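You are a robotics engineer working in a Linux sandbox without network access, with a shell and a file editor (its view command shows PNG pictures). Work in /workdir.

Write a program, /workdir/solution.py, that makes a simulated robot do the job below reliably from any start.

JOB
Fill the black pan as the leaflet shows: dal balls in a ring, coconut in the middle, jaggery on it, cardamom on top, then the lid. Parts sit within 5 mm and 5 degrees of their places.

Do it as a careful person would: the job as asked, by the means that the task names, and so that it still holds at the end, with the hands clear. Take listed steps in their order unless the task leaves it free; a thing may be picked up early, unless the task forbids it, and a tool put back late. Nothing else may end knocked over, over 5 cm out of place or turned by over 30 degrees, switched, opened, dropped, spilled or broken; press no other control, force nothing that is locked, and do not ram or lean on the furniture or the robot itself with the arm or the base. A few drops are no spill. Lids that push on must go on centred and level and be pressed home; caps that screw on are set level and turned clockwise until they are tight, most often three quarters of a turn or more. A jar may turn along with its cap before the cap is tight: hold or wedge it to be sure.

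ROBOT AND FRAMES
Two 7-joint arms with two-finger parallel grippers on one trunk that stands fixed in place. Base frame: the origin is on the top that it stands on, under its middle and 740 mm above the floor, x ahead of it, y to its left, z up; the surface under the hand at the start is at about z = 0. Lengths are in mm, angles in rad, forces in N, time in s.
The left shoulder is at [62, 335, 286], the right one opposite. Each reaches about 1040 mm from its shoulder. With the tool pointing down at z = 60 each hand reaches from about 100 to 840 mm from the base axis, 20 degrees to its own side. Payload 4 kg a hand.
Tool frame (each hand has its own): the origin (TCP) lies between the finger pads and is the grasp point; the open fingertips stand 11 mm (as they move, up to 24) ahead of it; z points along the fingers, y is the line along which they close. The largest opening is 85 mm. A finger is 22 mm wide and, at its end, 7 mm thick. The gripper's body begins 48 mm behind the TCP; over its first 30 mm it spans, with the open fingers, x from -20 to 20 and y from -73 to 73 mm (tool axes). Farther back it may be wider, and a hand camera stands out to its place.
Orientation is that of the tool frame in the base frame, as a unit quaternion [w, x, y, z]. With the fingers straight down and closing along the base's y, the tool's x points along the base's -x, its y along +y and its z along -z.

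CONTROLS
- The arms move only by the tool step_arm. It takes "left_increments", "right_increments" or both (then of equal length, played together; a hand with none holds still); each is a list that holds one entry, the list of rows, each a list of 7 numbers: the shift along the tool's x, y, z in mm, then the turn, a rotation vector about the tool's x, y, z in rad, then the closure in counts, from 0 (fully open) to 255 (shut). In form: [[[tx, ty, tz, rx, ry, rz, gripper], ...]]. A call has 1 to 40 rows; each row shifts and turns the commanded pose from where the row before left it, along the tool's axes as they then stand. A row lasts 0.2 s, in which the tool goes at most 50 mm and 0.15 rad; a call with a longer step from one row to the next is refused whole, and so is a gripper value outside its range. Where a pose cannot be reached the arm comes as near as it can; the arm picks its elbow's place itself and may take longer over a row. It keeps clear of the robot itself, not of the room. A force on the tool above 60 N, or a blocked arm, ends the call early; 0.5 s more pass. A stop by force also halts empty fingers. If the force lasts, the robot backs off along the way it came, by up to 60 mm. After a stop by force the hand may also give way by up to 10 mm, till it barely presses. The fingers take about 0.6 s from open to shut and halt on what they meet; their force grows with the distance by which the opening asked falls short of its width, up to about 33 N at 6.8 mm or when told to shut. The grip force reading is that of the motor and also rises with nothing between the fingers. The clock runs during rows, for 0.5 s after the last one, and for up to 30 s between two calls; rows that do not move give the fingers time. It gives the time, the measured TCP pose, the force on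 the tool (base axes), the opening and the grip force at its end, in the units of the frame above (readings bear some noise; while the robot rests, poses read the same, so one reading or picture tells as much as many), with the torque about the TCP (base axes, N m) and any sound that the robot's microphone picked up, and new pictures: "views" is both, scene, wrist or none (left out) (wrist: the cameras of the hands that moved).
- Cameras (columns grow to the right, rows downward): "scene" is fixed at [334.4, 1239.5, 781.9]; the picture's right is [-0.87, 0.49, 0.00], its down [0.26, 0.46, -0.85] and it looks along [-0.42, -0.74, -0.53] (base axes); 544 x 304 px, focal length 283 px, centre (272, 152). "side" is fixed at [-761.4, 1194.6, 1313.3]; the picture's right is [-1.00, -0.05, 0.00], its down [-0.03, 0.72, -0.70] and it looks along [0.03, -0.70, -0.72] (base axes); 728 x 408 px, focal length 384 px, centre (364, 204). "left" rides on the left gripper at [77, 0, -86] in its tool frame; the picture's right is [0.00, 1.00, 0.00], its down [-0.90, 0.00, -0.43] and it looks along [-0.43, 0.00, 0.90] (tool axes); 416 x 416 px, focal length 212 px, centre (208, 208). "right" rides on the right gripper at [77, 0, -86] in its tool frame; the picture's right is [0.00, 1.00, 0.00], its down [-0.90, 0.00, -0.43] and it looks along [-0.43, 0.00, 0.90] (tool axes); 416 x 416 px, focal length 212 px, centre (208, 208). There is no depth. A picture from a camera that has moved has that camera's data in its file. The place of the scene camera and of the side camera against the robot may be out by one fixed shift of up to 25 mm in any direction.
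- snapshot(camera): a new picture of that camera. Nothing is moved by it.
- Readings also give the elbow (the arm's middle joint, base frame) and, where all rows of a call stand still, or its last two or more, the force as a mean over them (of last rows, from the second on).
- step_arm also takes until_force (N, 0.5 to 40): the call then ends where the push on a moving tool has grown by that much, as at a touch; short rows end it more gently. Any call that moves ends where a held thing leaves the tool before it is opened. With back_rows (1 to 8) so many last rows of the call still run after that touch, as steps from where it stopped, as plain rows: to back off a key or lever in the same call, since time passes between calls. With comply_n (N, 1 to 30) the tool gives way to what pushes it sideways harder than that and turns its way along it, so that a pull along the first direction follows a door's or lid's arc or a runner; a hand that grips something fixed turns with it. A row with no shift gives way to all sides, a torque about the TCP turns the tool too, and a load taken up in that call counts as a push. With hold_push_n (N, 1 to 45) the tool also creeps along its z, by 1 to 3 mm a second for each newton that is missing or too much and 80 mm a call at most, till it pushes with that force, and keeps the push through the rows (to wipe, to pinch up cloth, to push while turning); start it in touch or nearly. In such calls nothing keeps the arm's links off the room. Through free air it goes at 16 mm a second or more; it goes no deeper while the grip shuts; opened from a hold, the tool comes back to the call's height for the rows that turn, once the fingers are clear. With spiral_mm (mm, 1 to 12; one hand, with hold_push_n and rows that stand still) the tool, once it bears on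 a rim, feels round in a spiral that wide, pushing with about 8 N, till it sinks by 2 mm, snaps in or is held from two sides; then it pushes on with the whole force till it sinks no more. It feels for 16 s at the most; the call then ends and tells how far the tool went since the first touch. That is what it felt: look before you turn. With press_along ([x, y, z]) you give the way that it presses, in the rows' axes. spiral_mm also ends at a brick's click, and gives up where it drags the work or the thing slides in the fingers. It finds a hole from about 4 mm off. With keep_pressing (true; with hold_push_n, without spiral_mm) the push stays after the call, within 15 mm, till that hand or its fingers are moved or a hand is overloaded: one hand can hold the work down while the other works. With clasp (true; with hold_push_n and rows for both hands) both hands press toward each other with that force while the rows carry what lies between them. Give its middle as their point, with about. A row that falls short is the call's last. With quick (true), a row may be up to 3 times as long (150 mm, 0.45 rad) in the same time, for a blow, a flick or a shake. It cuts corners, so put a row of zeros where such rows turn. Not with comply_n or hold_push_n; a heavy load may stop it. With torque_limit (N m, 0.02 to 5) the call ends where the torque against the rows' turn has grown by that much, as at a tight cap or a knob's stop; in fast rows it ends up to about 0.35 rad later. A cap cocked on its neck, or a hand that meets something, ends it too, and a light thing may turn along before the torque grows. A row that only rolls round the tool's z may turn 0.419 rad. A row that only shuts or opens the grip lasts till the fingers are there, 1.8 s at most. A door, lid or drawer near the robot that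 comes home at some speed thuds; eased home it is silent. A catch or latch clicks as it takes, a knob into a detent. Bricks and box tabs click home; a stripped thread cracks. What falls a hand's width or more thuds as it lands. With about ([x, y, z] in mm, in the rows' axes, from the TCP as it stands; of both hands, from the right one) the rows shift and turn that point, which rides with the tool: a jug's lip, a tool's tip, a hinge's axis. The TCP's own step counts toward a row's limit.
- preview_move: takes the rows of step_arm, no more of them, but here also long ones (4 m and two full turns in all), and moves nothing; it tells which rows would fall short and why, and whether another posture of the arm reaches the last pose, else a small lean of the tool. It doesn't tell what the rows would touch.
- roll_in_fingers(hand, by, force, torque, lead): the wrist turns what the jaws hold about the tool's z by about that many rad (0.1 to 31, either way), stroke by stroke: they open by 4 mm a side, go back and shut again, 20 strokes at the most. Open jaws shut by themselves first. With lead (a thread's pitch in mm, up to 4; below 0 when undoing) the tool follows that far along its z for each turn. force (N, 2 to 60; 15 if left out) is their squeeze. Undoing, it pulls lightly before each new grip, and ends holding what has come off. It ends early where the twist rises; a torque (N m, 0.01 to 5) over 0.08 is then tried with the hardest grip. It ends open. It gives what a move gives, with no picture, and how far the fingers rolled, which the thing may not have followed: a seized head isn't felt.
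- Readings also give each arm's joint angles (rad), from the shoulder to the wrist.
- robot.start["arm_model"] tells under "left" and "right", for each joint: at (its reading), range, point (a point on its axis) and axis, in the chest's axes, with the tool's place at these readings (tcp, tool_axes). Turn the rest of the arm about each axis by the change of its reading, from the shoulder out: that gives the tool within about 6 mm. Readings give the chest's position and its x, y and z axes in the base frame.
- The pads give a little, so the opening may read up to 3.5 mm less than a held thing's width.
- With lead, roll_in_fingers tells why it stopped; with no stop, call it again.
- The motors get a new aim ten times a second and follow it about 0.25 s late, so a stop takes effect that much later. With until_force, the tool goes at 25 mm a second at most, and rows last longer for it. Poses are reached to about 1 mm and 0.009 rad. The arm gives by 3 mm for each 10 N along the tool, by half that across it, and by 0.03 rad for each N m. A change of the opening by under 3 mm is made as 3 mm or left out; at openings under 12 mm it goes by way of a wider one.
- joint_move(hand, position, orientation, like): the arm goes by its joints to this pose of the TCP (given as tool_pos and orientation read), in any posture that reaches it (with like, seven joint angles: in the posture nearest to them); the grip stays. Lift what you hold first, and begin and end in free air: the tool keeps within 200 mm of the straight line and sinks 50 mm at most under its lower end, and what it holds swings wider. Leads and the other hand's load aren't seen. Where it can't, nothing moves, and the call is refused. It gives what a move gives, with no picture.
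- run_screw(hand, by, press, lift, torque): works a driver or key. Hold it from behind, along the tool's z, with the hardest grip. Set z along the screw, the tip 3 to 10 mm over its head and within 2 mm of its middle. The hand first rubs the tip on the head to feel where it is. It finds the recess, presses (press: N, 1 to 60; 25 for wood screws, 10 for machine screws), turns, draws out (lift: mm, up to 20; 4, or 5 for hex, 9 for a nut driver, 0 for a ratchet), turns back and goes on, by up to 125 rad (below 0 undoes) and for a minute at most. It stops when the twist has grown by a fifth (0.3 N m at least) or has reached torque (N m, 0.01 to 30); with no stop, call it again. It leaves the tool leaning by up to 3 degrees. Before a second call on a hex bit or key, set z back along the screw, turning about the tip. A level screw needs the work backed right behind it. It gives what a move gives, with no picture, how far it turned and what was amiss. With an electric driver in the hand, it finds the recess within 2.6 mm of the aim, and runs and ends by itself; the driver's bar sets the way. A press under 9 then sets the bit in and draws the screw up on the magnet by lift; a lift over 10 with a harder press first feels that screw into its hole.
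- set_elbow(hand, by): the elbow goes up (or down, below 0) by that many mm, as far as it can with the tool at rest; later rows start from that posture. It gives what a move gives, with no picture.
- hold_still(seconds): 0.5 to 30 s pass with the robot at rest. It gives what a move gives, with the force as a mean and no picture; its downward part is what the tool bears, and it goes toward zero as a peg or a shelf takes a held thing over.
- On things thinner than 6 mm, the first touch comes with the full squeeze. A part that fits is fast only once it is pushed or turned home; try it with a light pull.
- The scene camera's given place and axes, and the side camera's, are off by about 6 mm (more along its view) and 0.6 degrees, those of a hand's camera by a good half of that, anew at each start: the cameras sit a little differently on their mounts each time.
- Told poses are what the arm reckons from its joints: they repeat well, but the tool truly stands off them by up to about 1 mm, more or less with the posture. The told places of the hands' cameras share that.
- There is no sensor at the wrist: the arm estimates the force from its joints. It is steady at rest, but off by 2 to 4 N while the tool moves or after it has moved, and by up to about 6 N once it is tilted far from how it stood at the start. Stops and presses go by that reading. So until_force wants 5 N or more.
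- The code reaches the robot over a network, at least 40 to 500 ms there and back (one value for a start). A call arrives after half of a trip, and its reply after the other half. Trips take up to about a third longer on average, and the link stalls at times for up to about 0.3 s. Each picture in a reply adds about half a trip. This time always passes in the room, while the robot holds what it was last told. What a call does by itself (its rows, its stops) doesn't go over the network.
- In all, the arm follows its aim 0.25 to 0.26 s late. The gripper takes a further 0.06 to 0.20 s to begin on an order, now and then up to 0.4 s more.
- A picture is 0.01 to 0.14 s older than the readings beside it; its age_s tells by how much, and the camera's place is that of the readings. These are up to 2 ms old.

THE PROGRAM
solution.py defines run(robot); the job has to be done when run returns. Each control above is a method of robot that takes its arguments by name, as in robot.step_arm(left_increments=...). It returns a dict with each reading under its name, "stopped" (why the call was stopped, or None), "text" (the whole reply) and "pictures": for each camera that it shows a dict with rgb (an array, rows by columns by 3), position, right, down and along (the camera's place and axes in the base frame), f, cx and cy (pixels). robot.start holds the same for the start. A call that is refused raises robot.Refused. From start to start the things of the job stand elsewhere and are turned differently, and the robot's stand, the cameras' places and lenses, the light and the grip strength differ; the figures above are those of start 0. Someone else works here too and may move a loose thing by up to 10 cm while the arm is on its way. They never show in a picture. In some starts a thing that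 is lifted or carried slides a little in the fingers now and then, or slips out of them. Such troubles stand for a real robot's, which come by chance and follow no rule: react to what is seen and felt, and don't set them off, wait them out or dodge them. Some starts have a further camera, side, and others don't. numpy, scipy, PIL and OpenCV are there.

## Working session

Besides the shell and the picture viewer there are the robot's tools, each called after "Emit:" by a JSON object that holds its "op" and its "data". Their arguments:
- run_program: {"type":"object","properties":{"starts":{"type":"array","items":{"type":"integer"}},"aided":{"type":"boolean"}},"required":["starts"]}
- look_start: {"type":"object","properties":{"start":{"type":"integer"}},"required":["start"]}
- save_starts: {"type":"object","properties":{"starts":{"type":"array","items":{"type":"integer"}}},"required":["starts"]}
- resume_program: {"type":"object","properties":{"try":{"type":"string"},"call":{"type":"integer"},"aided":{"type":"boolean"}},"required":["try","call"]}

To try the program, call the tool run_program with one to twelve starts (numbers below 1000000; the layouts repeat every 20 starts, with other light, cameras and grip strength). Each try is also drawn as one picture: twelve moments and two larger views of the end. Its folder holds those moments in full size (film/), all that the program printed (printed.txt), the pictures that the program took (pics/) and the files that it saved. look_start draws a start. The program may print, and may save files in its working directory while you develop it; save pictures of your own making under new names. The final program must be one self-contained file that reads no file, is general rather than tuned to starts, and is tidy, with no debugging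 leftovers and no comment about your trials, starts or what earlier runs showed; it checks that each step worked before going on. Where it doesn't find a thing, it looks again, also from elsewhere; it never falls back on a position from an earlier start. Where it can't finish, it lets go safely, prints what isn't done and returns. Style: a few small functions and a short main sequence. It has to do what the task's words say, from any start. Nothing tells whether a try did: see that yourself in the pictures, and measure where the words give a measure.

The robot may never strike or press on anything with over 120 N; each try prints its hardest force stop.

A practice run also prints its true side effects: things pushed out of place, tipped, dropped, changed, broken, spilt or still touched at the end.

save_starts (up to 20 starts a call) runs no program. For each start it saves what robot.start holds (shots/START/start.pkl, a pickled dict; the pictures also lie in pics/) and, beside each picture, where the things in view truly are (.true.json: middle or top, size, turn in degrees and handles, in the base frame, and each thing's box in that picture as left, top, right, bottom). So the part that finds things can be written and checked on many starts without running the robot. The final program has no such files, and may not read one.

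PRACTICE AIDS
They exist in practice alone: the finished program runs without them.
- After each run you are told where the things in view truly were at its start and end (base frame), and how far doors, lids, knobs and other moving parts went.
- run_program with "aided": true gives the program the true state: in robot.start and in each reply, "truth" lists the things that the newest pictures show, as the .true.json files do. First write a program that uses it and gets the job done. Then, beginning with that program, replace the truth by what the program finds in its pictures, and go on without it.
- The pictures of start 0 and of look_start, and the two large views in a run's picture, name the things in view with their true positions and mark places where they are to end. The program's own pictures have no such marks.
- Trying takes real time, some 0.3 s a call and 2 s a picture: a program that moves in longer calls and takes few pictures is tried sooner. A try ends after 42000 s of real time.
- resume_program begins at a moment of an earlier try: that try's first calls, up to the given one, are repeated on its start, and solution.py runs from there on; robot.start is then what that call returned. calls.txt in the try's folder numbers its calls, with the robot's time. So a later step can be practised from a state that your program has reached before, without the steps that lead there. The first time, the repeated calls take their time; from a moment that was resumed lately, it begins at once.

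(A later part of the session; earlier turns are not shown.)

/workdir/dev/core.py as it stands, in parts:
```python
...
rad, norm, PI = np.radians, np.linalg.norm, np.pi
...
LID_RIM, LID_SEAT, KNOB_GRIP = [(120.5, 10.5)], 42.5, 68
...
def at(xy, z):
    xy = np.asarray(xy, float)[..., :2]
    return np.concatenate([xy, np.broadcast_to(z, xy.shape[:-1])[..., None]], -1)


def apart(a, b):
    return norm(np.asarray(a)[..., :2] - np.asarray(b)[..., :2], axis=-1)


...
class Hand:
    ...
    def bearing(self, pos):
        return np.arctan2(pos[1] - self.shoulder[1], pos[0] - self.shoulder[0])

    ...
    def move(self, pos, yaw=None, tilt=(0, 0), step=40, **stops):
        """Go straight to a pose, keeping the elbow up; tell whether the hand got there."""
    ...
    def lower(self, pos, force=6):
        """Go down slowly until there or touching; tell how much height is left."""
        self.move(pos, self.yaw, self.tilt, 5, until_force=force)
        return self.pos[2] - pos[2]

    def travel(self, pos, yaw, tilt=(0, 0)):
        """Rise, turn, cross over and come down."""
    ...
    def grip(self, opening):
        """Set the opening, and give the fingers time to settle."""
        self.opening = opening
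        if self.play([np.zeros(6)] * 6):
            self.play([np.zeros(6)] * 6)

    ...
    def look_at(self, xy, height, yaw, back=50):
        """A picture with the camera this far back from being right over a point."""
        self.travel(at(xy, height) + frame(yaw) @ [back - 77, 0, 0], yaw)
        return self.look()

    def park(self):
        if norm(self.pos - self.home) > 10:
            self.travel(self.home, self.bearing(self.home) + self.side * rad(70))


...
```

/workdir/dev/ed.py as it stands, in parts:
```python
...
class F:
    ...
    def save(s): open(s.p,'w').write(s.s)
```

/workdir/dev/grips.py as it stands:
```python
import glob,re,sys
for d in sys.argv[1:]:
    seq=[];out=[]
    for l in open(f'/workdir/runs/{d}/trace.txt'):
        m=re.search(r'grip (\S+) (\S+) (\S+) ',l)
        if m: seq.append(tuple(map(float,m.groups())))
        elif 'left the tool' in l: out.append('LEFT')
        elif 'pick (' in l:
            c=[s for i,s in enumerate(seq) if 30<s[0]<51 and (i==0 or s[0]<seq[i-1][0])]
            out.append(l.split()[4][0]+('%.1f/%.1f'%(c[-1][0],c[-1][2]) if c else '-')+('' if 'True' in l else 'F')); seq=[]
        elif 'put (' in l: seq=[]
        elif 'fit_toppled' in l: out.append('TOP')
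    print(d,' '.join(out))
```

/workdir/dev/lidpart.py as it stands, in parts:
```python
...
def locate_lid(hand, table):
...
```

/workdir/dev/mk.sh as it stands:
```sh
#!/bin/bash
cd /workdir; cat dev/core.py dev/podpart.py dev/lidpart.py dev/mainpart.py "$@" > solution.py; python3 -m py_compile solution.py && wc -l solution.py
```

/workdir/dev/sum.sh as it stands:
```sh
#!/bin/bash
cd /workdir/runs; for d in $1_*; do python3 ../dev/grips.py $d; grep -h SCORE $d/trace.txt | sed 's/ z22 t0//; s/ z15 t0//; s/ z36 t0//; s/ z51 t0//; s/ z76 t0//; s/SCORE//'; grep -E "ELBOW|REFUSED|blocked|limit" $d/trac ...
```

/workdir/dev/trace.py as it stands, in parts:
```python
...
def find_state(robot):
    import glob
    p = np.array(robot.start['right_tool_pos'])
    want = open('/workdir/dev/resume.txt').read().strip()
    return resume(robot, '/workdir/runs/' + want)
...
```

Emit:
{"op": "run_program", "data": {"starts": [0,5,6,8,9,11,12,15], "aided": true}}

```text
start 0: the program ran to its end; ended at 635 s after 353 calls; force stops 0; side effects: none; picture: runs/038_start0/film.png
truly, at the start (base frame, mm): black puran pan middle [403.0, 67.0, 25.0], turned -90.0 degrees; dal ball middle [274.0, -159.0, 21.0], turned 88.0 degrees; dal ball middle [272.0, -234.0, 21.0], turned 138.0 degrees; dal ball middle [349.0, -161.0, 21.0], turned -172.0 degrees; dal ball middle [347.0, -236.0, 21.0], turned -122.0 degrees; dal ball middle [424.0, -164.0, 21.0], turned -72.0 degrees; dal ball middle [422.0, -239.0, 21.0], turned -22.0 degrees; coconut cake middle [408.0, -339.0, 14.0], turned 88.0 degrees; jaggery block middle [322.0, -313.0, 15.0], turned 88.0 degrees; large cardamom middle [269.0, -332.0, 8.0], turned 67.0 degrees; glass lid middle [357.0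, 322.0, 34.0], turned -90.0 degrees; ingredient tray middle [346.0, -261.0, 9.0], turned -92.0 degrees; puran leaflet middle [644.0, -96.0, 133.0], turned -90.0 degrees; orange t-shirt middle [378.0, -568.0, 36.0], its own corners (two of the hem, then the upper outer ends) [[373.0, -489.0, 5.0], [381.0, -561.0, 5.0], [279.0, -617.0, 5.0], [454.0, -513.0, 5.0]], the middle of its top edge [355.0, -652.0, 9.0], 21% lying open; washing basket middle [368.0, -565.0, 40.0], turned -180.0 degrees
truly, at the end (base frame, mm): black puran pan middle [403.0, 67.0, 25.0], turned -90.0 degrees; dal ball middle [429.0, 68.0, 22.0], turned 117.0 degrees; dal ball middle [310.0, -2.0, 22.0], turned 26.0 degrees; dal ball middle [368.0, 103.0, 22.0], turned 153.0 degrees; dal ball middle [369.0, -37.0, 22.0], turned -157.0 degrees; dal ball middle [309.0, 66.0, 22.0], turned -99.0 degrees; dal ball middle [428.0, -2.0, 22.0], turned -14.0 degrees; coconut cake middle [367.0, 33.0, 15.0], turned 139.0 degrees; jaggery block middle [367.0, 33.0, 36.0], turned 134.0 degrees; glass lid middle [369.0, 31.0, 76.0], turned -90.0 degrees; orange t-shirt middle [378.0, -568.0, 36.0], its own corners (two of the hem, then the upper outer ends) [[373.0, -489.0, 5.0], [381.0, -561.0, 5.0], [279.0, -617.0, 5.0], [454.0, -513.0, 5.0]], the middle of its top edge [355.0, -652.0, 9.0], 21% lying open; washing basket middle [368.0, -565.0, 40.0], turned -180.0 degrees; red napkin middle [393.0, 579.0, 15.0], its own corners [[360.0, 550.0, 1.0], [303.0, 609.0, 7.0], [362.0, 640.0, 3.0], [485.0, 483.0, 1.0]], 33% lying open; ingredient tray middle [345.0, -261.0, 9.0], turned -92.0 degrees

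start 5: the program ran to its end; ended at 628 s after 356 calls; force stops 0; side effects: none; picture: runs/038_start5/film.png
truly, at the start (base frame, mm): black puran pan middle [408.0, 79.0, 25.0], turned -91.0 degrees; dal ball middle [275.0, -176.0, 21.0], turned 94.0 degrees; dal ball middle [279.0, -251.0, 21.0], turned 144.0 degrees; dal ball middle [349.0, -172.0, 21.0], turned -166.0 degrees; dal ball middle [354.0, -246.0, 21.0], turned -116.0 degrees; dal ball middle [424.0, -167.0, 21.0], turned -66.0 degrees; dal ball middle [429.0, -242.0, 21.0], turned -16.0 degrees; coconut cake middle [425.0, -342.0, 14.0], turned 94.0 degrees; jaggery block middle [337.0, -325.0, 15.0], turned 94.0 degrees; large cardamom middle [286.0, -313.0, 8.0], turned -144.0 degrees; glass lid middle [366.0, 335.0, 34.0], turned -91.0 degrees; puran leaflet middle [646.0, -88.0, 133.0], turned -91.0 degrees; ingredient tray middle [356.0, -271.0, 9.0], turned -86.0 degrees; orange t-shirt middle [378.0, -568.0, 36.0], its own corners (two of the hem, then the upper outer ends) [[373.0, -489.0, 5.0], [381.0, -561.0, 5.0], [279.0, -617.0, 5.0], [454.0, -513.0, 5.0]], the middle of its top edge [355.0, -652.0, 9.0], 21% lying open
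truly, at the end (base frame, mm): black puran pan middle [408.0, 79.0, 25.0], turned -91.0 degrees; dal ball middle [311.0, 81.0, 22.0], turned 67.0 degrees; dal ball middle [430.0, 9.0, 22.0], turned 137.0 degrees; dal ball middle [374.0, 113.0, 22.0], turned 150.0 degrees; dal ball middle [371.0, -25.0, 22.0], turned -157.0 degrees; dal ball middle [434.0, 76.0, 22.0], turned -43.0 degrees; dal ball middle [311.0, 10.0, 22.0], turned 35.0 degrees; coconut cake middle [372.0, 46.0, 15.0], turned 146.0 degrees; jaggery block middle [371.0, 46.0, 36.0], turned 143.0 degrees; glass lid middle [373.0, 45.0, 76.0], turned -90.0 degrees; orange t-shirt middle [378.0, -568.0, 36.0], its own corners (two of the hem, then the upper outer ends) [[373.0, -489.0, 5.0], [381.0, -561.0, 5.0], [279.0, -617.0, 5.0], [454.0, -513.0, 5.0]], the middle of its top edge [355.0, -652.0, 9.0], 21% lying open; washing basket middle [368.0, -565.0, 40.0], turned -180.0 degrees; red napkin middle [393.0, 579.0, 15.0], its own corners [[360.0, 550.0, 1.0], [303.0, 609.0, 7.0], [362.0, 640.0, 3.0], [485.0, 483.0, 1.0]], 33% lying open; ingredient tray middle [356.0, -271.0, 9.0], turned -86.0 degrees

start 6: the program ran to its end; ended at 646 s after 326 calls; force stops 0; side effects: none; picture: runs/038_start6/film.png
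truly, at the start (base frame, mm): black puran pan middle [403.0, 85.0, 25.0], turned -90.0 degrees; dal ball middle [267.0, -168.0, 21.0], turned 94.0 degrees; dal ball middle [273.0, -243.0, 21.0], turned 144.0 degrees; dal ball middle [341.0, -162.0, 21.0], turned -166.0 degrees; dal ball middle [347.0, -237.0, 21.0], turned -116.0 degrees; dal ball middle [416.0, -156.0, 21.0], turned -66.0 degrees; dal ball middle [422.0, -231.0, 21.0], turned -16.0 degrees; coconut cake middle [420.0, -332.0, 14.0], turned 94.0 degrees; jaggery block middle [331.0, -316.0, 15.0], turned 94.0 degrees; large cardamom middle [333.0, -385.0, 8.0], turned 137.0 degrees; glass lid middle [358.0, 340.0, 34.0], turned -90.0 degrees; orange t-shirt middle [378.0, -568.0, 36.0], its own corners (two of the hem, then the upper outer ends) [[373.0, -489.0, 5.0], [381.0, -561.0, 5.0], [279.0, -617.0, 5.0], [454.0, -513.0, 5.0]], the middle of its top edge [355.0, -652.0, 9.0], 21% lying open; puran leaflet middle [643.0, -80.0, 133.0], turned -90.0 degrees; washing basket middle [368.0, -565.0, 40.0], turned -180.0 degrees; ingredient tray middle [349.0, -262.0, 9.0], turned -86.0 degrees
truly, at the end (base frame, mm): black puran pan middle [403.0, 85.0, 25.0], turned -90.0 degrees; dal ball middle [308.0, 84.0, 22.0], turned 66.0 degrees; dal ball middle [428.0, 17.0, 22.0], turned 136.0 degrees; dal ball middle [368.0, 119.0, 22.0], turned 150.0 degrees; dal ball middle [370.0, -20.0, 22.0], turned -158.0 degrees; dal ball middle [427.0, 84.0, 22.0], turned -43.0 degrees; dal ball middle [308.0, 15.0, 22.0], turned 43.0 degrees; coconut cake middle [369.0, 49.0, 15.0], turned 176.0 degrees; jaggery block middle [368.0, 51.0, 36.0], turned 142.0 degrees; glass lid middle [370.0, 48.0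, 76.0], turned -90.0 degrees; orange t-shirt middle [378.0, -568.0, 36.0], its own corners (two of the hem, then the upper outer ends) [[373.0, -489.0, 5.0], [381.0, -561.0, 5.0], [279.0, -617.0, 5.0], [454.0, -513.0, 5.0]], the middle of its top edge [355.0, -652.0, 9.0], 21% lying open; washing basket middle [368.0, -565.0, 40.0], turned -180.0 degrees; red napkin middle [393.0, 579.0, 15.0], its own corners [[360.0, 550.0, 1.0], [303.0, 609.0, 7.0], [362.0, 640.0, 3.0], [485.0, 483.0, 1.0]], 33% lying open; ingredient tray middle [349.0, -261.0, 9.0], turned -86.0 degrees

start 8: the program ran to its end; ended at 626 s after 366 calls; force stops 0; side effects: none; picture: runs/038_start8/film.png
truly, at the start (base frame, mm): black puran pan middle [411.0, 118.0, 25.0], turned -92.0 degrees; dal ball middle [286.0, -121.0, 21.0], turned 89.0 degrees; dal ball middle [284.0, -196.0, 21.0], turned 139.0 degrees; dal ball middle [361.0, -123.0, 21.0], turned -171.0 degrees; dal ball middle [359.0, -198.0, 21.0], turned -121.0 degrees; dal ball middle [436.0, -125.0, 21.0], turned -71.0 degrees; dal ball middle [434.0, -200.0, 21.0], turned -21.0 degrees; coconut cake middle [422.0, -299.0, 14.0], turned 89.0 degrees; jaggery block middle [336.0, -275.0, 15.0], turned 89.0 degrees; large cardamom middle [288.0, -303.0, 8.0], turned -110.0 degrees; glass lid middle [373.0, 374.0, 34.0], turned -92.0 degrees; puran leaflet middle [647.0, -53.0, 133.0], turned -92.0 degrees; ingredient tray middle [359.0, -223.0, 9.0], turned -91.0 degrees; orange t-shirt middle [378.0, -518.0, 36.0], its own corners (two of the hem, then the upper outer ends) [[373.0, -439.0, 5.0], [381.0, -511.0, 5.0], [279.0, -567.0, 5.0], [454.0, -463.0, 5.0]], the middle of its top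 edge [355.0, -602.0, 9.0], 21% lying open; washing basket middle [368.0, -515.0, 40.0], turned -180.0 degrees
truly, at the end (base frame, mm): black puran pan middle [411.0, 118.0, 25.0], turned -92.0 degrees; dal ball middle [434.0, 116.0, 22.0], turned 116.0 degrees; dal ball middle [314.0, 50.0, 22.0], turned -156.0 degrees; dal ball middle [376.0, 154.0, 22.0], turned 151.0 degrees; dal ball middle [373.0, 14.0, 22.0], turned -168.0 degrees; dal ball middle [317.0, 119.0, 22.0], turned -59.0 degrees; dal ball middle [433.0, 50.0, 22.0], turned -24.0 degrees; coconut cake middle [373.0, 84.0, 15.0], turned 136.0 degrees; jaggery block middle [374.0, 83.0, 36.0], turned 130.0 degrees; glass lid middle [374.0, 83.0, 76.0], turned -94.0 degrees; orange t-shirt middle [378.0, -518.0, 36.0], its own corners (two of the hem, then the upper outer ends) [[373.0, -439.0, 5.0], [381.0, -511.0, 5.0], [279.0, -567.0, 5.0], [454.0, -463.0, 5.0]], the middle of its top edge [355.0, -602.0, 9.0], 21% lying open; washing basket middle [368.0, -515.0, 40.0], turned -180.0 degrees; red napkin middle [393.0, 629.0, 15.0], its own corners [[360.0, 600.0, 1.0], [303.0, 659.0, 7.0], [362.0, 690.0, 3.0], [485.0, 533.0, 1.0]], 33% lying open; ingredient tray middle [361.0, -221.0, 9.0], turned -91.0 degrees

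start 9: the program ran to its end; ended at 725 s after 360 calls; force stops 0; side effects: none; picture: runs/038_start9/film.png
truly, at the start (base frame, mm): black puran pan middle [407.0, 41.0, 25.0], turned -94.0 degrees; dal ball middle [284.0, -212.0, 21.0], turned 85.0 degrees; dal ball middle [277.0, -286.0, 21.0], turned 135.0 degrees; dal ball middle [358.0, -218.0, 21.0], turned -175.0 degrees; dal ball middle [352.0, -293.0, 21.0], turned -125.0 degrees; dal ball middle [433.0, -225.0, 21.0], turned -75.0 degrees; dal ball middle [426.0, -300.0, 21.0], turned -25.0 degrees; coconut cake middle [408.0, -398.0, 14.0], turned 85.0 degrees; jaggery block middle [323.0, -368.0, 15.0], turned 85.0 degrees; large cardamom middle [357.0, -446.0, 8.0], turned 86.0 degrees; glass lid middle [381.0, 299.0, 34.0], turned -94.0 degrees; puran leaflet middle [634.0, -141.0, 133.0], turned -94.0 degrees; orange t-shirt middle [378.0, -618.0, 36.0], its own corners (two of the hem, then the upper outer ends) [[373.0, -539.0, 5.0], [381.0, -611.0, 5.0], [279.0, -667.0, 5.0], [454.0, -563.0, 5.0]], the middle of its top edge [355.0, -702.0, 9.0], 21% lying open; washing basket middle [368.0, -615.0, 40.0], turned -180.0 degrees; ingredient tray middle [349.0, -318.0, 9.0], turned -95.0 degrees
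truly, at the end (base frame, mm): black puran pan middle [407.0, 41.0, 25.0], turned -94.0 degrees; dal ball middle [431.0, 39.0, 22.0], turned 112.0 degrees; dal ball middle [306.0, -21.0, 22.0], turned 154.0 degrees; dal ball middle [375.0, 78.0, 22.0], turned 147.0 degrees; dal ball middle [364.0, -60.0, 22.0], turned -160.0 degrees; dal ball middle [314.0, 47.0, 22.0], turned -93.0 degrees; dal ball middle [425.0, -30.0, 22.0], turned -30.0 degrees; coconut cake middle [369.0, 9.0, 15.0], turned 174.0 degrees; jaggery block middle [369.0, 9.0, 36.0], turned 140.0 degrees; glass lid middle [369.0, 6.0, 76.0], turned -94.0 degrees; orange t-shirt middle [377.0, -620.0, 36.0], its own corners (two of the hem, then the upper outer ends) [[373.0, -541.0, 5.0], [381.0, -613.0, 5.0], [279.0, -670.0, 5.0], [454.0, -565.0, 5.0]], the middle of its top edge [355.0, -704.0, 9.0], 21% lying open; washing basket middle [368.0, -617.0, 40.0], turned -180.0 degrees; red napkin middle [393.0, 529.0, 15.0], its own corners [[360.0, 500.0, 1.0], [303.0, 559.0, 7.0], [362.0, 590.0, 3.0], [485.0, 433.0, 1.0]], 33% lying open; ingredient tray middle [351.0, -319.0, 9.0], turned -96.0 degrees

start 11: the program ran to its end; ended at 868 s after 447 calls; force stops 0; side effects: none; picture: runs/038_start11/film.png
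truly, at the start (base frame, mm): black puran pan middle [356.0, 151.0, 25.0], turned -93.0 degrees; dal ball middle [214.0, -114.0, 21.0], turned 96.0 degrees; dal ball middle [222.0, -189.0, 21.0], turned 146.0 degrees; dal ball middle [289.0, -107.0, 21.0], turned -164.0 degrees; dal ball middle [297.0, -181.0, 21.0], turned -114.0 degrees; dal ball middle [364.0, -99.0, 21.0], turned -64.0 degrees; dal ball middle [371.0, -174.0, 21.0], turned -14.0 degrees; coconut cake middle [371.0, -274.0, 14.0], turned 96.0 degrees; jaggery block middle [282.0, -260.0, 15.0], turned 96.0 degrees; large cardamom middle [400.0, -322.0, 8.0], turned 94.0 degrees; glass lid middle [323.0, 408.0, 34.0], turned -93.0 degrees; puran leaflet middle [588.0, -24.0, 133.0], turned -93.0 degrees; ingredient tray middle [299.0, -206.0, 9.0], turned -84.0 degrees; orange t-shirt middle [328.0, -518.0, 36.0], its own corners (two of the hem, then the upper outer ends) [[323.0, -439.0, 5.0], [331.0, -511.0, 5.0], [229.0, -567.0, 5.0], [404.0, -463.0, 5.0]], the middle of its top edge [305.0, -602.0, 9.0], 21% lying open; washing basket middle [318.0, -515.0, 40.0], turned -180.0 degrees
truly, at the end (base frame, mm): black puran pan middle [356.0, 151.0, 25.0], turned -93.0 degrees; dal ball middle [261.0, 157.0, 22.0], turned 59.0 degrees; dal ball middle [377.0, 83.0, 22.0], turned 97.0 degrees; dal ball middle [322.0, 188.0, 22.0], turned 155.0 degrees; dal ball middle [317.0, 50.0, 22.0], turned -170.0 degrees; dal ball middle [382.0, 151.0, 22.0], turned -35.0 degrees; dal ball middle [257.0, 87.0, 22.0], turned 105.0 degrees; coconut cake middle [319.0, 120.0, 15.0], turned 128.0 degrees; jaggery block middle [321.0, 119.0, 36.0], turned 139.0 degrees; glass lid middle [320.0, 118.0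, 76.0], turned -93.0 degrees; orange t-shirt middle [328.0, -518.0, 36.0], its own corners (two of the hem, then the upper outer ends) [[323.0, -439.0, 5.0], [331.0, -511.0, 5.0], [229.0, -567.0, 5.0], [404.0, -463.0, 5.0]], the middle of its top edge [305.0, -602.0, 9.0], 21% lying open; washing basket middle [318.0, -515.0, 40.0], turned -180.0 degrees; red napkin middle [343.0, 629.0, 15.0], its own corners [[310.0, 600.0, 1.0], [253.0, 659.0, 7.0], [312.0, 690.0, 3.0], [435.0, 533.0, 1.0]], 33% lying open; ingredient tray middle [300.0, -205.0, 9.0], turned -85.0 degrees

start 12: the program ran to its end; ended at 863 s after 398 calls; force stops 0; side effects: none; picture: runs/038_start12/film.png
truly, at the start (base frame, mm): black puran pan middle [360.0, 151.0, 25.0], turned -92.0 degrees; dal ball middle [213.0, -111.0, 21.0], turned 95.0 degrees; dal ball middle [220.0, -186.0, 21.0], turned 145.0 degrees; dal ball middle [288.0, -104.0, 21.0], turned -165.0 degrees; dal ball middle [295.0, -179.0, 21.0], turned -115.0 degrees; dal ball middle [363.0, -98.0, 21.0], turned -65.0 degrees; dal ball middle [369.0, -173.0, 21.0], turned -15.0 degrees; coconut cake middle [368.0, -273.0, 14.0], turned 95.0 degrees; jaggery block middle [280.0, -258.0, 15.0], turned 95.0 degrees; large cardamom middle [313.0, -330.0, 8.0], turned 10.0 degrees; glass lid middle [323.0, 407.0, 34.0], turned -92.0 degrees; puran leaflet middle [596.0, -21.0, 133.0], turned -92.0 degrees; ingredient tray middle [297.0, -204.0, 9.0], turned -85.0 degrees
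truly, at the end (base frame, mm): black puran pan middle [327.0, 209.0, 25.0], turned -91.0 degrees; dal ball middle [231.0, 212.0, 22.0], turned 73.0 degrees; dal ball middle [347.0, 140.0, 22.0], turned 101.0 degrees; dal ball middle [294.0, 245.0, 22.0], turned 149.0 degrees; dal ball middle [290.0, 107.0, 22.0], turned -165.0 degrees; dal ball middle [351.0, 208.0, 22.0], turned -50.0 degrees; dal ball middle [229.0, 143.0, 22.0], turned 38.0 degrees; coconut cake middle [290.0, 175.0, 15.0], turned 136.0 degrees; jaggery block middle [290.0, 175.0, 36.0], turned 143.0 degrees; large cardamom middle [291.0, 175.0, 51.0], turned 88.0 degrees; glass lid middle [324.0, 409.0, 34.0], turned -91.0 degrees; orange t-shirt middle [327.0, -518.0, 36.0], its own corners (two of the hem, then the upper outer ends) [[323.0, -439.0, 5.0], [331.0, -511.0, 5.0], [229.0, -567.0, 5.0], [404.0, -463.0, 5.0]], the middle of its top edge [305.0, -602.0, 9.0], 21% lying open; washing basket middle [318.0, -515.0, 40.0], turned 180.0 degrees; red napkin middle [343.0, 629.0, 15.0], its own corners [[310.0, 599.0, 1.0], [253.0, 659.0, 7.0], [312.0, 690.0, 3.0], [435.0, 533.0, 1.0]], 33% lying open; ingredient tray middle [297.0, -204.0, 9.0], turned -85.0 degrees
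Not done: lid (the lid could not be seated).

start 15: the program ran to its end; ended at 614 s after 345 calls; force stops 0; side effects: none; picture: runs/038_start15/film.png
truly, at the start (base frame, mm): black puran pan middle [404.0, 90.0, 25.0], turned -91.0 degrees; dal ball middle [283.0, -160.0, 21.0], turned 90.0 degrees; dal ball middle [283.0, -235.0, 21.0], turned 140.0 degrees; dal ball middle [358.0, -160.0, 21.0], turned -170.0 degrees; dal ball middle [358.0, -235.0, 21.0], turned -120.0 degrees; dal ball middle [433.0, -160.0, 21.0], turned -70.0 degrees; dal ball middle [433.0, -235.0, 21.0], turned -20.0 degrees; coconut cake middle [423.0, -335.0, 14.0], turned 90.0 degrees; jaggery block middle [336.0, -312.0, 15.0], turned 90.0 degrees; large cardamom middle [341.0, -385.0, 8.0], turned 83.0 degrees; glass lid middle [364.0, 346.0, 34.0], turned -91.0 degrees; ingredient tray middle [358.0, -260.0, 9.0], turned -90.0 degrees; puran leaflet middle [641.0, -79.0, 133.0], turned -91.0 degrees; orange t-shirt middle [378.0, -568.0, 36.0], its own corners (two of the hem, then the upper outer ends) [[373.0, -489.0, 5.0], [381.0, -561.0, 5.0], [279.0, -617.0, 5.0], [454.0, -513.0, 5.0]], the middle of its top edge [355.0, -652.0, 9.0], 21% lying open; washing basket middle [368.0, -565.0, 40.0], turned -180.0 degrees
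truly, at the end (base frame, mm): black puran pan middle [404.0, 90.0, 25.0], turned -91.0 degrees; dal ball middle [428.0, 88.0, 22.0], turned 112.0 degrees; dal ball middle [308.0, 22.0, 22.0], turned -158.0 degrees; dal ball middle [371.0, 125.0, 22.0], turned 146.0 degrees; dal ball middle [368.0, -15.0, 22.0], turned -161.0 degrees; dal ball middle [309.0, 91.0, 22.0], turned -95.0 degrees; dal ball middle [428.0, 20.0, 22.0], turned -21.0 degrees; coconut cake middle [366.0, 56.0, 15.0], turned 149.0 degrees; jaggery block middle [367.0, 55.0, 36.0], turned 138.0 degrees; glass lid middle [369.0, 55.0, 76.0], turned -89.0 degrees; orange t-shirt middle [378.0, -568.0, 36.0], its own corners (two of the hem, then the upper outer ends) [[373.0, -489.0, 5.0], [381.0, -561.0, 5.0], [279.0, -617.0, 5.0], [454.0, -513.0, 5.0]], the middle of its top edge [355.0, -652.0, 9.0], 21% lying open; washing basket middle [368.0, -565.0, 40.0], turned -180.0 degrees; red napkin middle [393.0, 579.0, 15.0], its own corners [[360.0, 550.0, 1.0], [303.0, 609.0, 7.0], [362.0, 640.0, 3.0], [485.0, 483.0, 1.0]], 33% lying open; ingredient tray middle [358.0, -260.0, 9.0], turned -90.0 degrees
```

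```bash
cd /workdir && cp solution.py dev/keep_038.py && dev/sum.sh 038; tail -40 runs/038_start12/trace.txt | cut -c1-200
```

```text
038_start0 b43.5/1.8 b43.2/1.6 b43.5/1.7 b42.8/2.0 b43.5/1.9 b43.2/1.7 LEFT c50.3/1.5 j39.5/1.7
 balls 2.0 2.0 0.9 1.8 1.0 0.6 | coc 1.4 | jag 1.4 | car 0.0 y1 | lid 1.4 y0
038_start11 b43.2/1.4 b43.2/2.1 b43.2/1.4 b43.5/2.1 LEFT b43.2/1.9 b43.5/1.3 b42.8/2.0 b43.5/1.5 c45.6/0.1F c49.3/2.7 j39.5/1.3
 balls 2.2 1.5 1.6 0.9 1.7 2.7 | coc 2.1 | jag 2.1 | car 3.0 y0 | lid 0.8 y0
038_start12 b43.5/1.3 b43.5/1.3 b43.2/2.0 b43.2/2.3 b43.2/2.2 b43.5/1.9 LEFT c50.0/1.7 LEFT j39.5/2.4 LEFT
 balls 0.7 2.0 2.2 2.7 1.4 3.7 | coc 1.4 | jag 1.4 | car 0.6 y-1 | lid 236.6 z34 t0 y0
038_start15 b43.5/2.2 b43.5/1.8 b43.5/2.0 b43.2/2.0 b43.5/1.6 b43.2/1.9 LEFT LEFT LEFT c49.0/1.7 c50.0/1.8 LEFT j39.1/1.5
 balls 1.3 1.5 0.3 0.2 1.8 0.5 | coc 2.4 | jag 1.5 | car 1.7 y0 | lid 0.9 y2
038_start5 b43.5/1.7 b43.2/1.5 b43.5/1.5 b43.2/1.6 b43.5/1.5 b43.2/1.5 LEFT c50.3/1.4 j39.1/2.3
 balls 2.4 0.7 2.4 1.6 0.7 1.5 | coc 1.4 | jag 2.0 | car 1.7 y0 | lid 0.7 y1
038_start6 b43.2/1.4 b43.2/1.7 b43.2/1.3 b43.2/2.0 b42.8/2.3 b43.2/1.6 LEFT LEFT c49.6/1.5 j39.5/1.3
 balls 0.9 0.0 0.6 0.6 2.2 1.5 | coc 1.4 | jag 1.0 | car 1.4 y0 | lid 2.8 y0
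038_start8 b43.5/1.9 b43.5/1.4 b43.2/1.9 b43.2/1.5 b42.8/2.3 b43.5/2.6 LEFT LEFT c50.0/1.5 j39.5/2.0
 balls 1.8 1.4 1.9 1.9 1.4 2.3 | coc 1.8 | jag 1.5 | car 1.3 y1 | lid 1.5 y-2
038_start9 b43.5/1.8 b43.2/1.7 b43.5/1.3 b43.2/1.3 b43.5/1.9 b43.5/1.6 b43.5/1.7 c50.3/2.6 j39.5/2.2
 balls 0.7 0.8 1.6 1.8 0.9 1.8 | coc 0.8 | jag 0.8 | car 1.6 y-1 | lid 2.6 y0
311   grip 15 14.70 0.00 [290.8 174.7  72.3] -1 j3 -0.18
312  put_pod (R T) -> True
315     pan [291.1 175.3] 43.42 off [1.  1.8 1.  1.9 0.5 2.8 0.9 1.2] 
318  pod_from_above (R T [298.6 168.6   4.9]) -> <pos=[292.5 175.6  46.9] axis=-0.02>
318     truth ([291.0, 175.0, 51.0], 88.0, 0)
321   elbow l 0.46 0.46
323  locate_lid (L T) -> [321.9 408.    0. ]
324   elbow l 0.43 0.43
329   grip 0 35.20 43.10 [323.  406.5  68.6] 62 j3 0.21
330   STOP 4 (left hand): the held thing left the tool; the commanded pose is now
331   grip 70 70.10 0.10 [322.8 406.6 146.3] 61 j3 0.29
332  carry_lid (L T [321.9 408.    0. ]) -> None
335   pan_under_lid (T) -> [289.5 176.9]
335  lid_on_pan (L T) -> <pos=[294.6 171.2  42.5] grown=-7.09 quality=0.55>
341   grip 0 0.00 33.90 [291.5 174.1 111. ] 36 j3 -0.01
343   grip 70 70.10 0.20 [291.4 173.7 145.3] 36 j3 -0.03
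344  carry_lid (L T [294.6 171.2  42.5]) -> None
347   pan_under_lid (T) -> [289.5 177.1]
347  lid_on_pan (L T) -> <pos=[294.4 171.5  42.5] grown=-7.24 quality=0.55>
353   grip 0 0.00 32.80 [290.8 174.9 110. ] 36 j3 -0.01
355   grip 70 70.40 0.00 [290.7 174.4 146. ] 36 j3 -0.02
356  carry_lid (L T [294.4 171.5  42.5]) -> None
359   pan_under_lid (T) -> [289.6 176.9]
359  lid_on_pan (L T) -> <pos=[294.5 171.2  42.5] grown=-7.18 quality=0.57>
365   grip 0 0.00 33.00 [291.4 174.4 110.7] 36 j3 -0.02
367   grip 70 70.10 0.00 [291.3 174.4 145.8] 36 j3 -0.03
368  carry_lid (L T [294.5 171.2  42.5]) -> None
371   pan_under_lid (T) -> [289.3 177.1]
371  lid_on_pan (L T) -> <pos=[294.7 171.5  42.5] grown=-7.11 quality=0.60>
377   grip 0 0.00 32.90 [291.  173.9 110.2] 36 j3 -0.02
379   grip 70 70.10 0.10 [290.8 174.1 146.1] 36 j3 -0.03
380  carry_lid (L T [294.7 171.5  42.5]) -> None
383   pan_under_lid (T) -> [289.8 177. ]
383  lid_on_pan (L T) -> <pos=[294.8 171.7  42.5] grown=-7.46 quality=0.52>
389   grip 0 0.00 34.20 [290.7 174.  110.6] 36 j3 -0.01
391   grip 70 70.10 0.10 [291.  174.7 145.5] 36 j3 -0.02
392  carry_lid (L T [294.8 171.7  42.5]) -> None
395   pan_under_lid (T) -> [289.5 177. ]
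395  lid_on_pan (L T) -> <pos=[294.5 171.5  42.5] grown=-7.47 quality=0.52>
SCORE balls 0.7 2.0 2.2 2.7 1.4 3.7 z22 t0 | coc 1.4 z15 t0 | jag 1.4 z36 t0 | car 0.6 z51 t0 y-1 | lid 236.6 z34 t0 y0
```

```bash
cd /workdir && grep -n -B6 -A6 "left the tool" runs/038_start15/trace.txt | cut -c1-130 | head -70; echo; grep -n -B22 -A4 "pick (R T coconut" runs/038_start11/trace.txt | cut -c1-130 | head -50
```

```text
46-187  pick (R T ball [ 433.8 -236.8    4.2] 1.30) -> True
47-191   grip 51 50.60 0.00 [429.1  19.3  30.1] -31 j3 0.19
48-192  put (R T 5 [ 433.8 -236.8    4.2]) -> None
49-195     pan [368.9  55.2] 43.79 off [ 1.6  1.6  2.   1.   3.   0.9 99.  99. ] 
50-199  choose_part (R T 6) -> [ 423.7 -336.     4.2]
51-201   elbow r 0.35 0.35
52:206   STOP 6 (right hand): the held thing left the tool; the commanded pose is no
53:207   STOP 3 (right hand): the held thing left the tool; the commanded pose is no
54-207   grip 50.30 51.50 0.10 [ 424.8 -335.9   27.6] -46 j3 0.20
55-208   grip 60.30 60.50 0.00 [ 424.8 -335.9   27.5] -46 j3 0.20
56-209   grip 49.97 49.90 1.20 [ 424.8 -335.9   27.8] -46 j3 0.20
57-210   grip 59.97 60.20 0.00 [ 424.8 -335.9   27.7] -46 j3 0.20
58:211   STOP 6 (right hand): the held thing left the tool; the commanded pose is no
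59-212   grip 49.63 50.60 1.00 [ 424.8 -335.9   27.2] -46 j3 0.20
60-213   grip 59.63 59.20 0.10 [ 424.8 -335.8   27.2] -46 j3 0.20
61-214   grip 49.30 49.60 1.10 [ 424.8 -335.8   27.4] -46 j3 0.20
62-215   grip 59.30 59.50 0.00 [ 424.8 -335.8   27.4] -46 j3 0.20
63-216   grip 48.97 49.30 1.70 [ 424.8 -335.8   27.7] -46 j3 0.20
64-218  pick (R T coconut [ 423.7 -336.     4.2] 1.30) -> True
--
67-226     pan [368.9  55.3] 43.85 off [ 1.7  1.6  1.9  1.   2.8  1.   3.3 99. ] 
68-226  choose_part (R T 6) -> [367.3  52.4   4.9]
69-232   grip 50.30 50.60 1.20 [368.   53.4  27.5] -24 j3 0.15
70-233   grip 60.30 60.50 0.10 [368.1  53.4  27.5] -24 j3 0.15
71-234   grip 49.97 49.90 1.80 [368.4  53.6  27.7] -24 j3 0.15
72-236  pick (R T coconut [367.3  52.4   4.9] 1.30) -> True
73:239   STOP 4 (right hand): the held thing left the tool; the commanded pose is no
74-241   grip 60 59.50 0.10 [368.4  55.6  29. ] -4 j3 0.05
75-242  put (R T 6 [367.3  52.4   4.9]) -> None
76-245     pan [369.1  55. ] 43.83 off [ 1.6  1.7  2.   1.   2.8  1.1  1.4 99. ] 
77-249  choose_part (R T 7) -> [ 336.8 -314.6    4.2]
78-251   elbow r 0.38 0.38
79-256   grip 39.80 40.00 1.20 [ 337.9 -313.8   28.8] -62 j3 0.12

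80-273   grip 48.97 48.80 0.20 [ 372.5 -272.6   27.1] -45 j3 0.17
81-274   grip 58.97 58.80 0.10 [ 372.5 -272.6   27.1] -45 j3 0.17
82-275   grip 48.63 48.80 0.00 [ 372.5 -272.6   27.1] -45 j3 0.17
83-276   grip 58.63 58.80 0.00 [ 372.5 -272.6   27.1] -45 j3 0.17
84-277   grip 48.30 48.00 0.00 [ 372.5 -272.6   27.1] -45 j3 0.17
85-278   grip 58.30 58.00 0.00 [ 372.5 -272.6   27.1] -45 j3 0.17
86-279   grip 47.97 48.00 0.00 [ 372.5 -272.6   27.1] -45 j3 0.17
87-280   grip 57.97 58.00 0.10 [ 372.5 -272.6   27.1] -45 j3 0.17
88-281   grip 47.63 48.00 0.10 [ 372.5 -272.6   27.1] -45 j3 0.17
89-282   grip 57.63 58.00 0.10 [ 372.5 -272.6   27.1] -45 j3 0.17
90-283   grip 47.30 46.80 0.10 [ 372.5 -272.6   27.1] -45 j3 0.17
91-284   grip 57.30 56.80 0.10 [ 372.5 -272.6   27.1] -45 j3 0.17
92-285   grip 46.97 46.80 0.00 [ 372.5 -272.6   27.1] -45 j3 0.17
93-286   grip 56.97 56.80 0.10 [ 372.5 -272.6   27.1] -45 j3 0.17
94-287   grip 46.63 46.80 0.00 [ 372.5 -272.6   27.1] -45 j3 0.17
95-288   grip 56.63 56.80 0.10 [ 372.5 -272.6   27.1] -45 j3 0.17
96-289   grip 46.30 46.00 0.10 [ 372.5 -272.6   27.1] -45 j3 0.17
97-290   grip 56.30 56.00 0.10 [ 372.5 -272.6   27.1] -45 j3 0.17
98-291   grip 45.97 46.00 0.20 [ 372.5 -272.6   27.1] -45 j3 0.17
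99-292   grip 55.97 56.00 0.10 [ 372.5 -272.6   27.1] -45 j3 0.17
100-293   grip 45.63 46.00 0.10 [ 372.5 -272.6   27.1] -45 j3 0.17
101-297   grip 68 68.00 0.10 [ 373.1 -273.1   92. ] -45 j3 0.31
102:297  pick (R T coconut [ 372.  -272.9    4.2] 1.30) -> False
103-299   elbow r 0.35 0.35
104-302     pan [319.8 119.6] 42.43 off [ 0.7  0.7  1.2  1.4  0.8  1.9 99.  99. ] 
105-306  choose_part (R T 6) -> [ 340.6 -185.9    4.2]
106-312   grip 50.30 50.50 1.20 [ 342.9 -186.4   27.9] -38 j3 0.11
107-313   grip 60.30 60.50 0.10 [ 342.8 -186.4   27.9] -38 j3 0.11
108-314   grip 49.97 50.50 1.40 [ 342.8 -186.4   28.1] -38 j3 0.11
109-315   grip 59.97 60.00 0.20 [ 342.8 -186.4   28.1] -38 j3 0.11
110-316   grip 49.63 50.00 1.30 [ 342.5 -186.4   28.2] -38 j3 0.11
111-317   grip 59.63 60.00 0.00 [ 342.8 -186.5   27.8] -38 j3 0.10
112-318   grip 49.30 50.00 2.70 [ 343.1 -187.    27.6] -38 j3 0.10
113:320  pick (R T coconut [ 340.6 -185.9    4.2] 1.70) -> True
114-324   grip 60 59.50 0.10 [319.8 119.9  30.2] -5 j3 0.04
115-325  put (R T 6 [ 340.6 -185.9    4.2]) -> None
116-328     pan [320.  119.3] 42.42 off [ 0.7  0.8  1.3  1.4  0.7  1.9  1.2 99. ] 
117-332  choose_part (R T 7) -> [ 283.4 -259.5    4.2]
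```

```bash
cd /workdir && sed -n 325,337p runs/038_start12/calls.txt | cut -c1-260; ls runs/038_start12/pics | tail -20 | tr '\n' ' '; grep -n -B3 -A8 "left the tool" runs/038_start11/trace.txt | cut -c1-150 | head -30
```

```text
325 681.6 s step_arm
326 683.0 s step_arm
327 683.4 s snapshot
328 686.4 s step_arm
329 689.1 s step_arm
330 690.8 s step_arm
331 693.6 s step_arm
332 695.2 s step_arm
333 703.0 s joint_move
334 705.7 s step_arm
335 706.2 s snapshot
336 713.0 s joint_move
337 714.4 s step_arm
385_left.json 385_left.png 393_left.json 393_left.png 397_left.json 397_left.png 406_left.json 406_left.png 410_left.json 410_left.png 419_left.json 419_left.png 423_left.json 423_left.png 431_left.json 431_left.png 435_left.json 435_left.png 444_left.json 444_left.png 33-138  choose_part (R T 3) -> [ 371.6 -172.9    4.2]
34-144   grip 43.50 44.00 2.10 [ 370.8 -172.7   30.4] -29 j3 0.13
35-146  pick (R T ball [ 371.6 -172.9    4.2] 1.30) -> True
36:147   STOP 7 (right hand): the held thing left the tool; the commanded pose is no
37-152   grip 51 51.20 0.10 [258.   87.5  91.6] 20 j3 -0.02
38-153  put (R T 3 [ 371.6 -172.9    4.2]) -> None
39-157     pan [319.5 119.7] 42.48 off [ 0.7  0.7  1.4 70.3 99.  69.  99.  99. ] 
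40-161  choose_part (R T 3) -> [315.6 -32.8   0. ]
41-168   grip 43.50 44.00 1.70 [314.5 -35.5  24.8] -86 j3 -0.01
42-170   grip 53.50 53.50 0.00 [314.6 -35.5  24.8] -86 j3 -0.01
43-171   grip 43.17 44.00 1.90 [314.6 -35.5  24.9] -86 j3 -0.01
44-173  pick (R T ball [315.6 -32.8   0. ] 1.30) -> True
```

```bash
cd /workdir && ls runs/038_start15/pics/*.png | tail -5 | tr '\n' ' '; ls runs/038_start12/pics/*.png | tail -16 | tr '\n' ' '; python3 - <<'EOF'
from PIL import Image
import glob
a=sorted(glob.glob('runs/038_start15/pics/*_left.png'))[-4:]
b=sorted(glob.glob('runs/038_start12/pics/*_left.png'))[-13:-11]
im=Image.new('RGB',(416*3,416*2))
for i,p in enumerate(a+b): im.paste(Image.open(p),(416*(i%3),416*(i//3)))
im.save('/tmp/lid.png')
EOF
tail -12 runs/038_start15/trace.txt | cut -c1-140; ls runs/038_start15/state*.pkl | tail -3
```

```text
runs/038_start15/pics/363_right.png runs/038_start15/pics/370_left.png runs/038_start15/pics/373_left.png runs/038_start15/pics/379_left.png runs/038_start15/pics/388_left.png runs/038_start12/pics/353_right.png runs/038_start12/pics/359_right.png runs/038_start12/pics/362_right.png runs/038_start12/pics/368_left.png runs/038_start12/pics/372_left.png runs/038_start12/pics/380_left.png runs/038_start12/pics/385_left.png runs/038_start12/pics/393_left.png runs/038_start12/pics/397_left.png runs/038_start12/pics/406_left.png runs/038_start12/pics/410_left.png runs/038_start12/pics/419_left.png runs/038_start12/pics/423_left.png runs/038_start12/pics/431_left.png runs/038_start12/pics/435_left.png runs/038_start12/pics/444_left.png 323   elbow l 0.47 0.47
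325  locate_lid (L T) -> [364.4 346.3   0. ]
330   grip 0 35.50 37.70 [364.  346.5  68. ] 51 j3 0.15
334   pan_under_lid (T) -> [368.9  56. ]
336   STOP 4 (left hand): the force on the tool changed by as much as was asked; 
337   STOP 1 (left hand): the force on the tool changed by as much as was asked; 
337   short L [369.1  55.5 109.5] [ 0.5 -0.1  2.8] {'until_force': 6}
338   grip 70 69.40 0.00 [369.5  55.4 112.2] 51 j3 0.07
339  carry_lid (L T [364.4 346.3   0. ]) -> None
342   pan_under_lid (T) -> [367.2  55.2]
342  lid_on_pan (L T) -> <pos=[369.2  54.6  42.5] grown=-0.12 quality=0.75>
SCORE balls 1.3 1.5 0.3 0.2 1.8 0.5 z22 t0 | coc 2.4 z15 t0 | jag 1.5 z36 t0 | car 1.7 z51 t0 y0 | lid 0.9 z76 t0 y2
runs/038_start15/state315.pkl
runs/038_start15/state56.pkl
runs/038_start15/state77.pkl
```

View /tmp/lid.png

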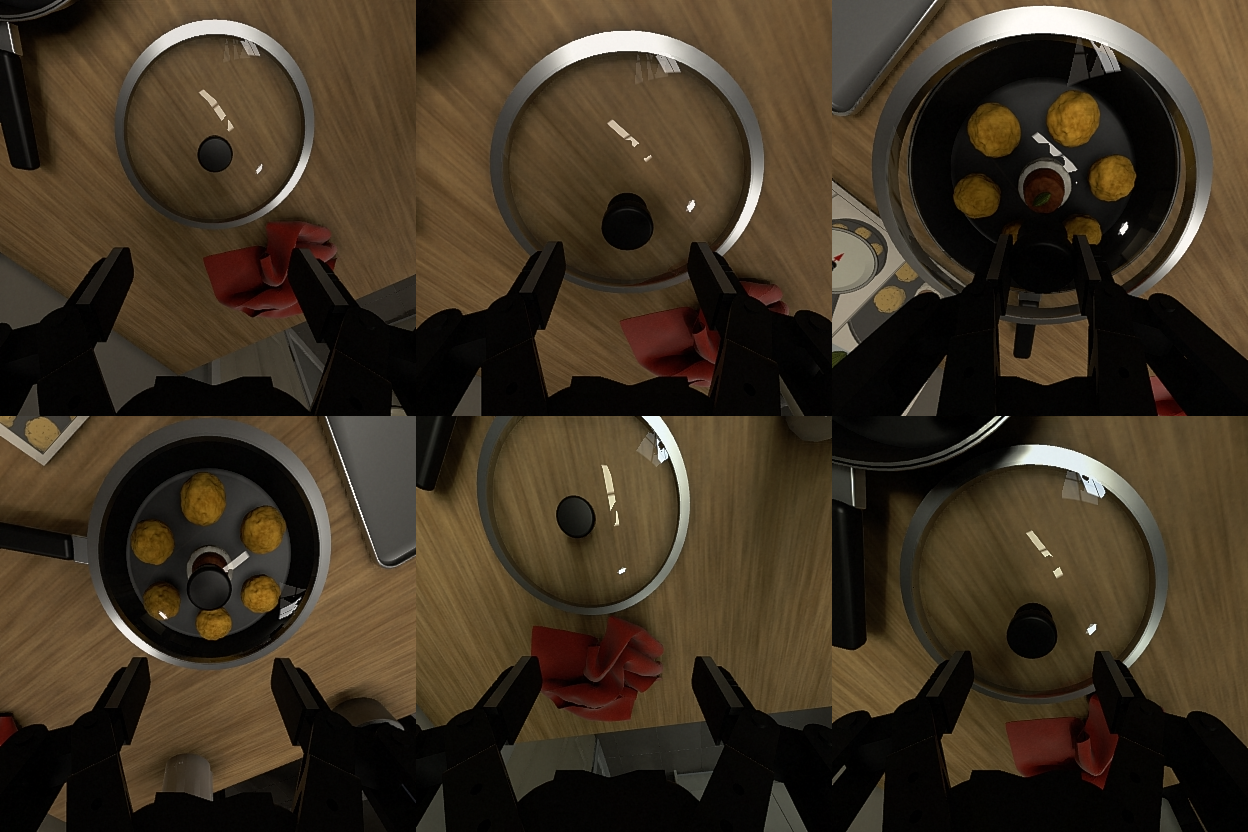

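```bash
cd /workdir && echo 038_start15/state315.pkl > dev/resume.txt && cat > dev/tail_l.py <<'EOF'


def dev_run(robot):
    left, right, table = find_state(robot)
    right.park()
    h = left
    home = locate_lid(h, table)
    yaw = (h.bearing(home) + h.bearing(table.pan)) / 2 + rad(70)
    lid = lambda: [t for t in LAST[0].get('truth', []) if 'lid' in t['name']]
    knob = home + [0, 0, KNOB_GRIP]
    rec = []
    for d in (215, 170, 125, 85, 50, 22, 10):
        h.opening = 70
        h.travel(at(knob, 170), yaw)
        h.lower(knob)
        h.grip(0)
        print('grip', h.width, h.pos)
        h.move(at(h.pos, LID_SEAT + KNOB_GRIP + 35), yaw, step=20)
        xy = table.pan + (home[:2] - table.pan) / apart(home, table.pan) * d
        h.move(at(xy, h.pos[2]), yaw, step=25)
        h.grip(70)
        h.move(at(h.pos, 200), yaw, step=20)
        views = []
        for turn in (50, 140, 230):
            views.append(h.look_at(xy, 240, h.bearing(xy) + rad(turn), 90))
            t = lid()
        print(d, xy, t, [(x['name'][:5], x['centre'], x['tilt']) for x in LAST[0]['truth'] if x['name'][:5] in ('large', 'jagge', 'black')])
        rec.append((d, xy, [(v.picture, v.hidden) for v in views], t))
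        pickle.dump((rec, h.mount, h.floor_colour, table), open('drops.pkl', 'wb'))
        c = np.array(t[0]['centre'], float); a = rad(t[0]['tilt']); away = (c[:2] - table.pan) / apart(c, table.pan)
        knob = c + at(away * 34 * np.sin(a), 34 * np.cos(a))
EOF
dev/mk.sh dev/trace.py dev/tail_l.py
```

```text
1198 solution.py
```

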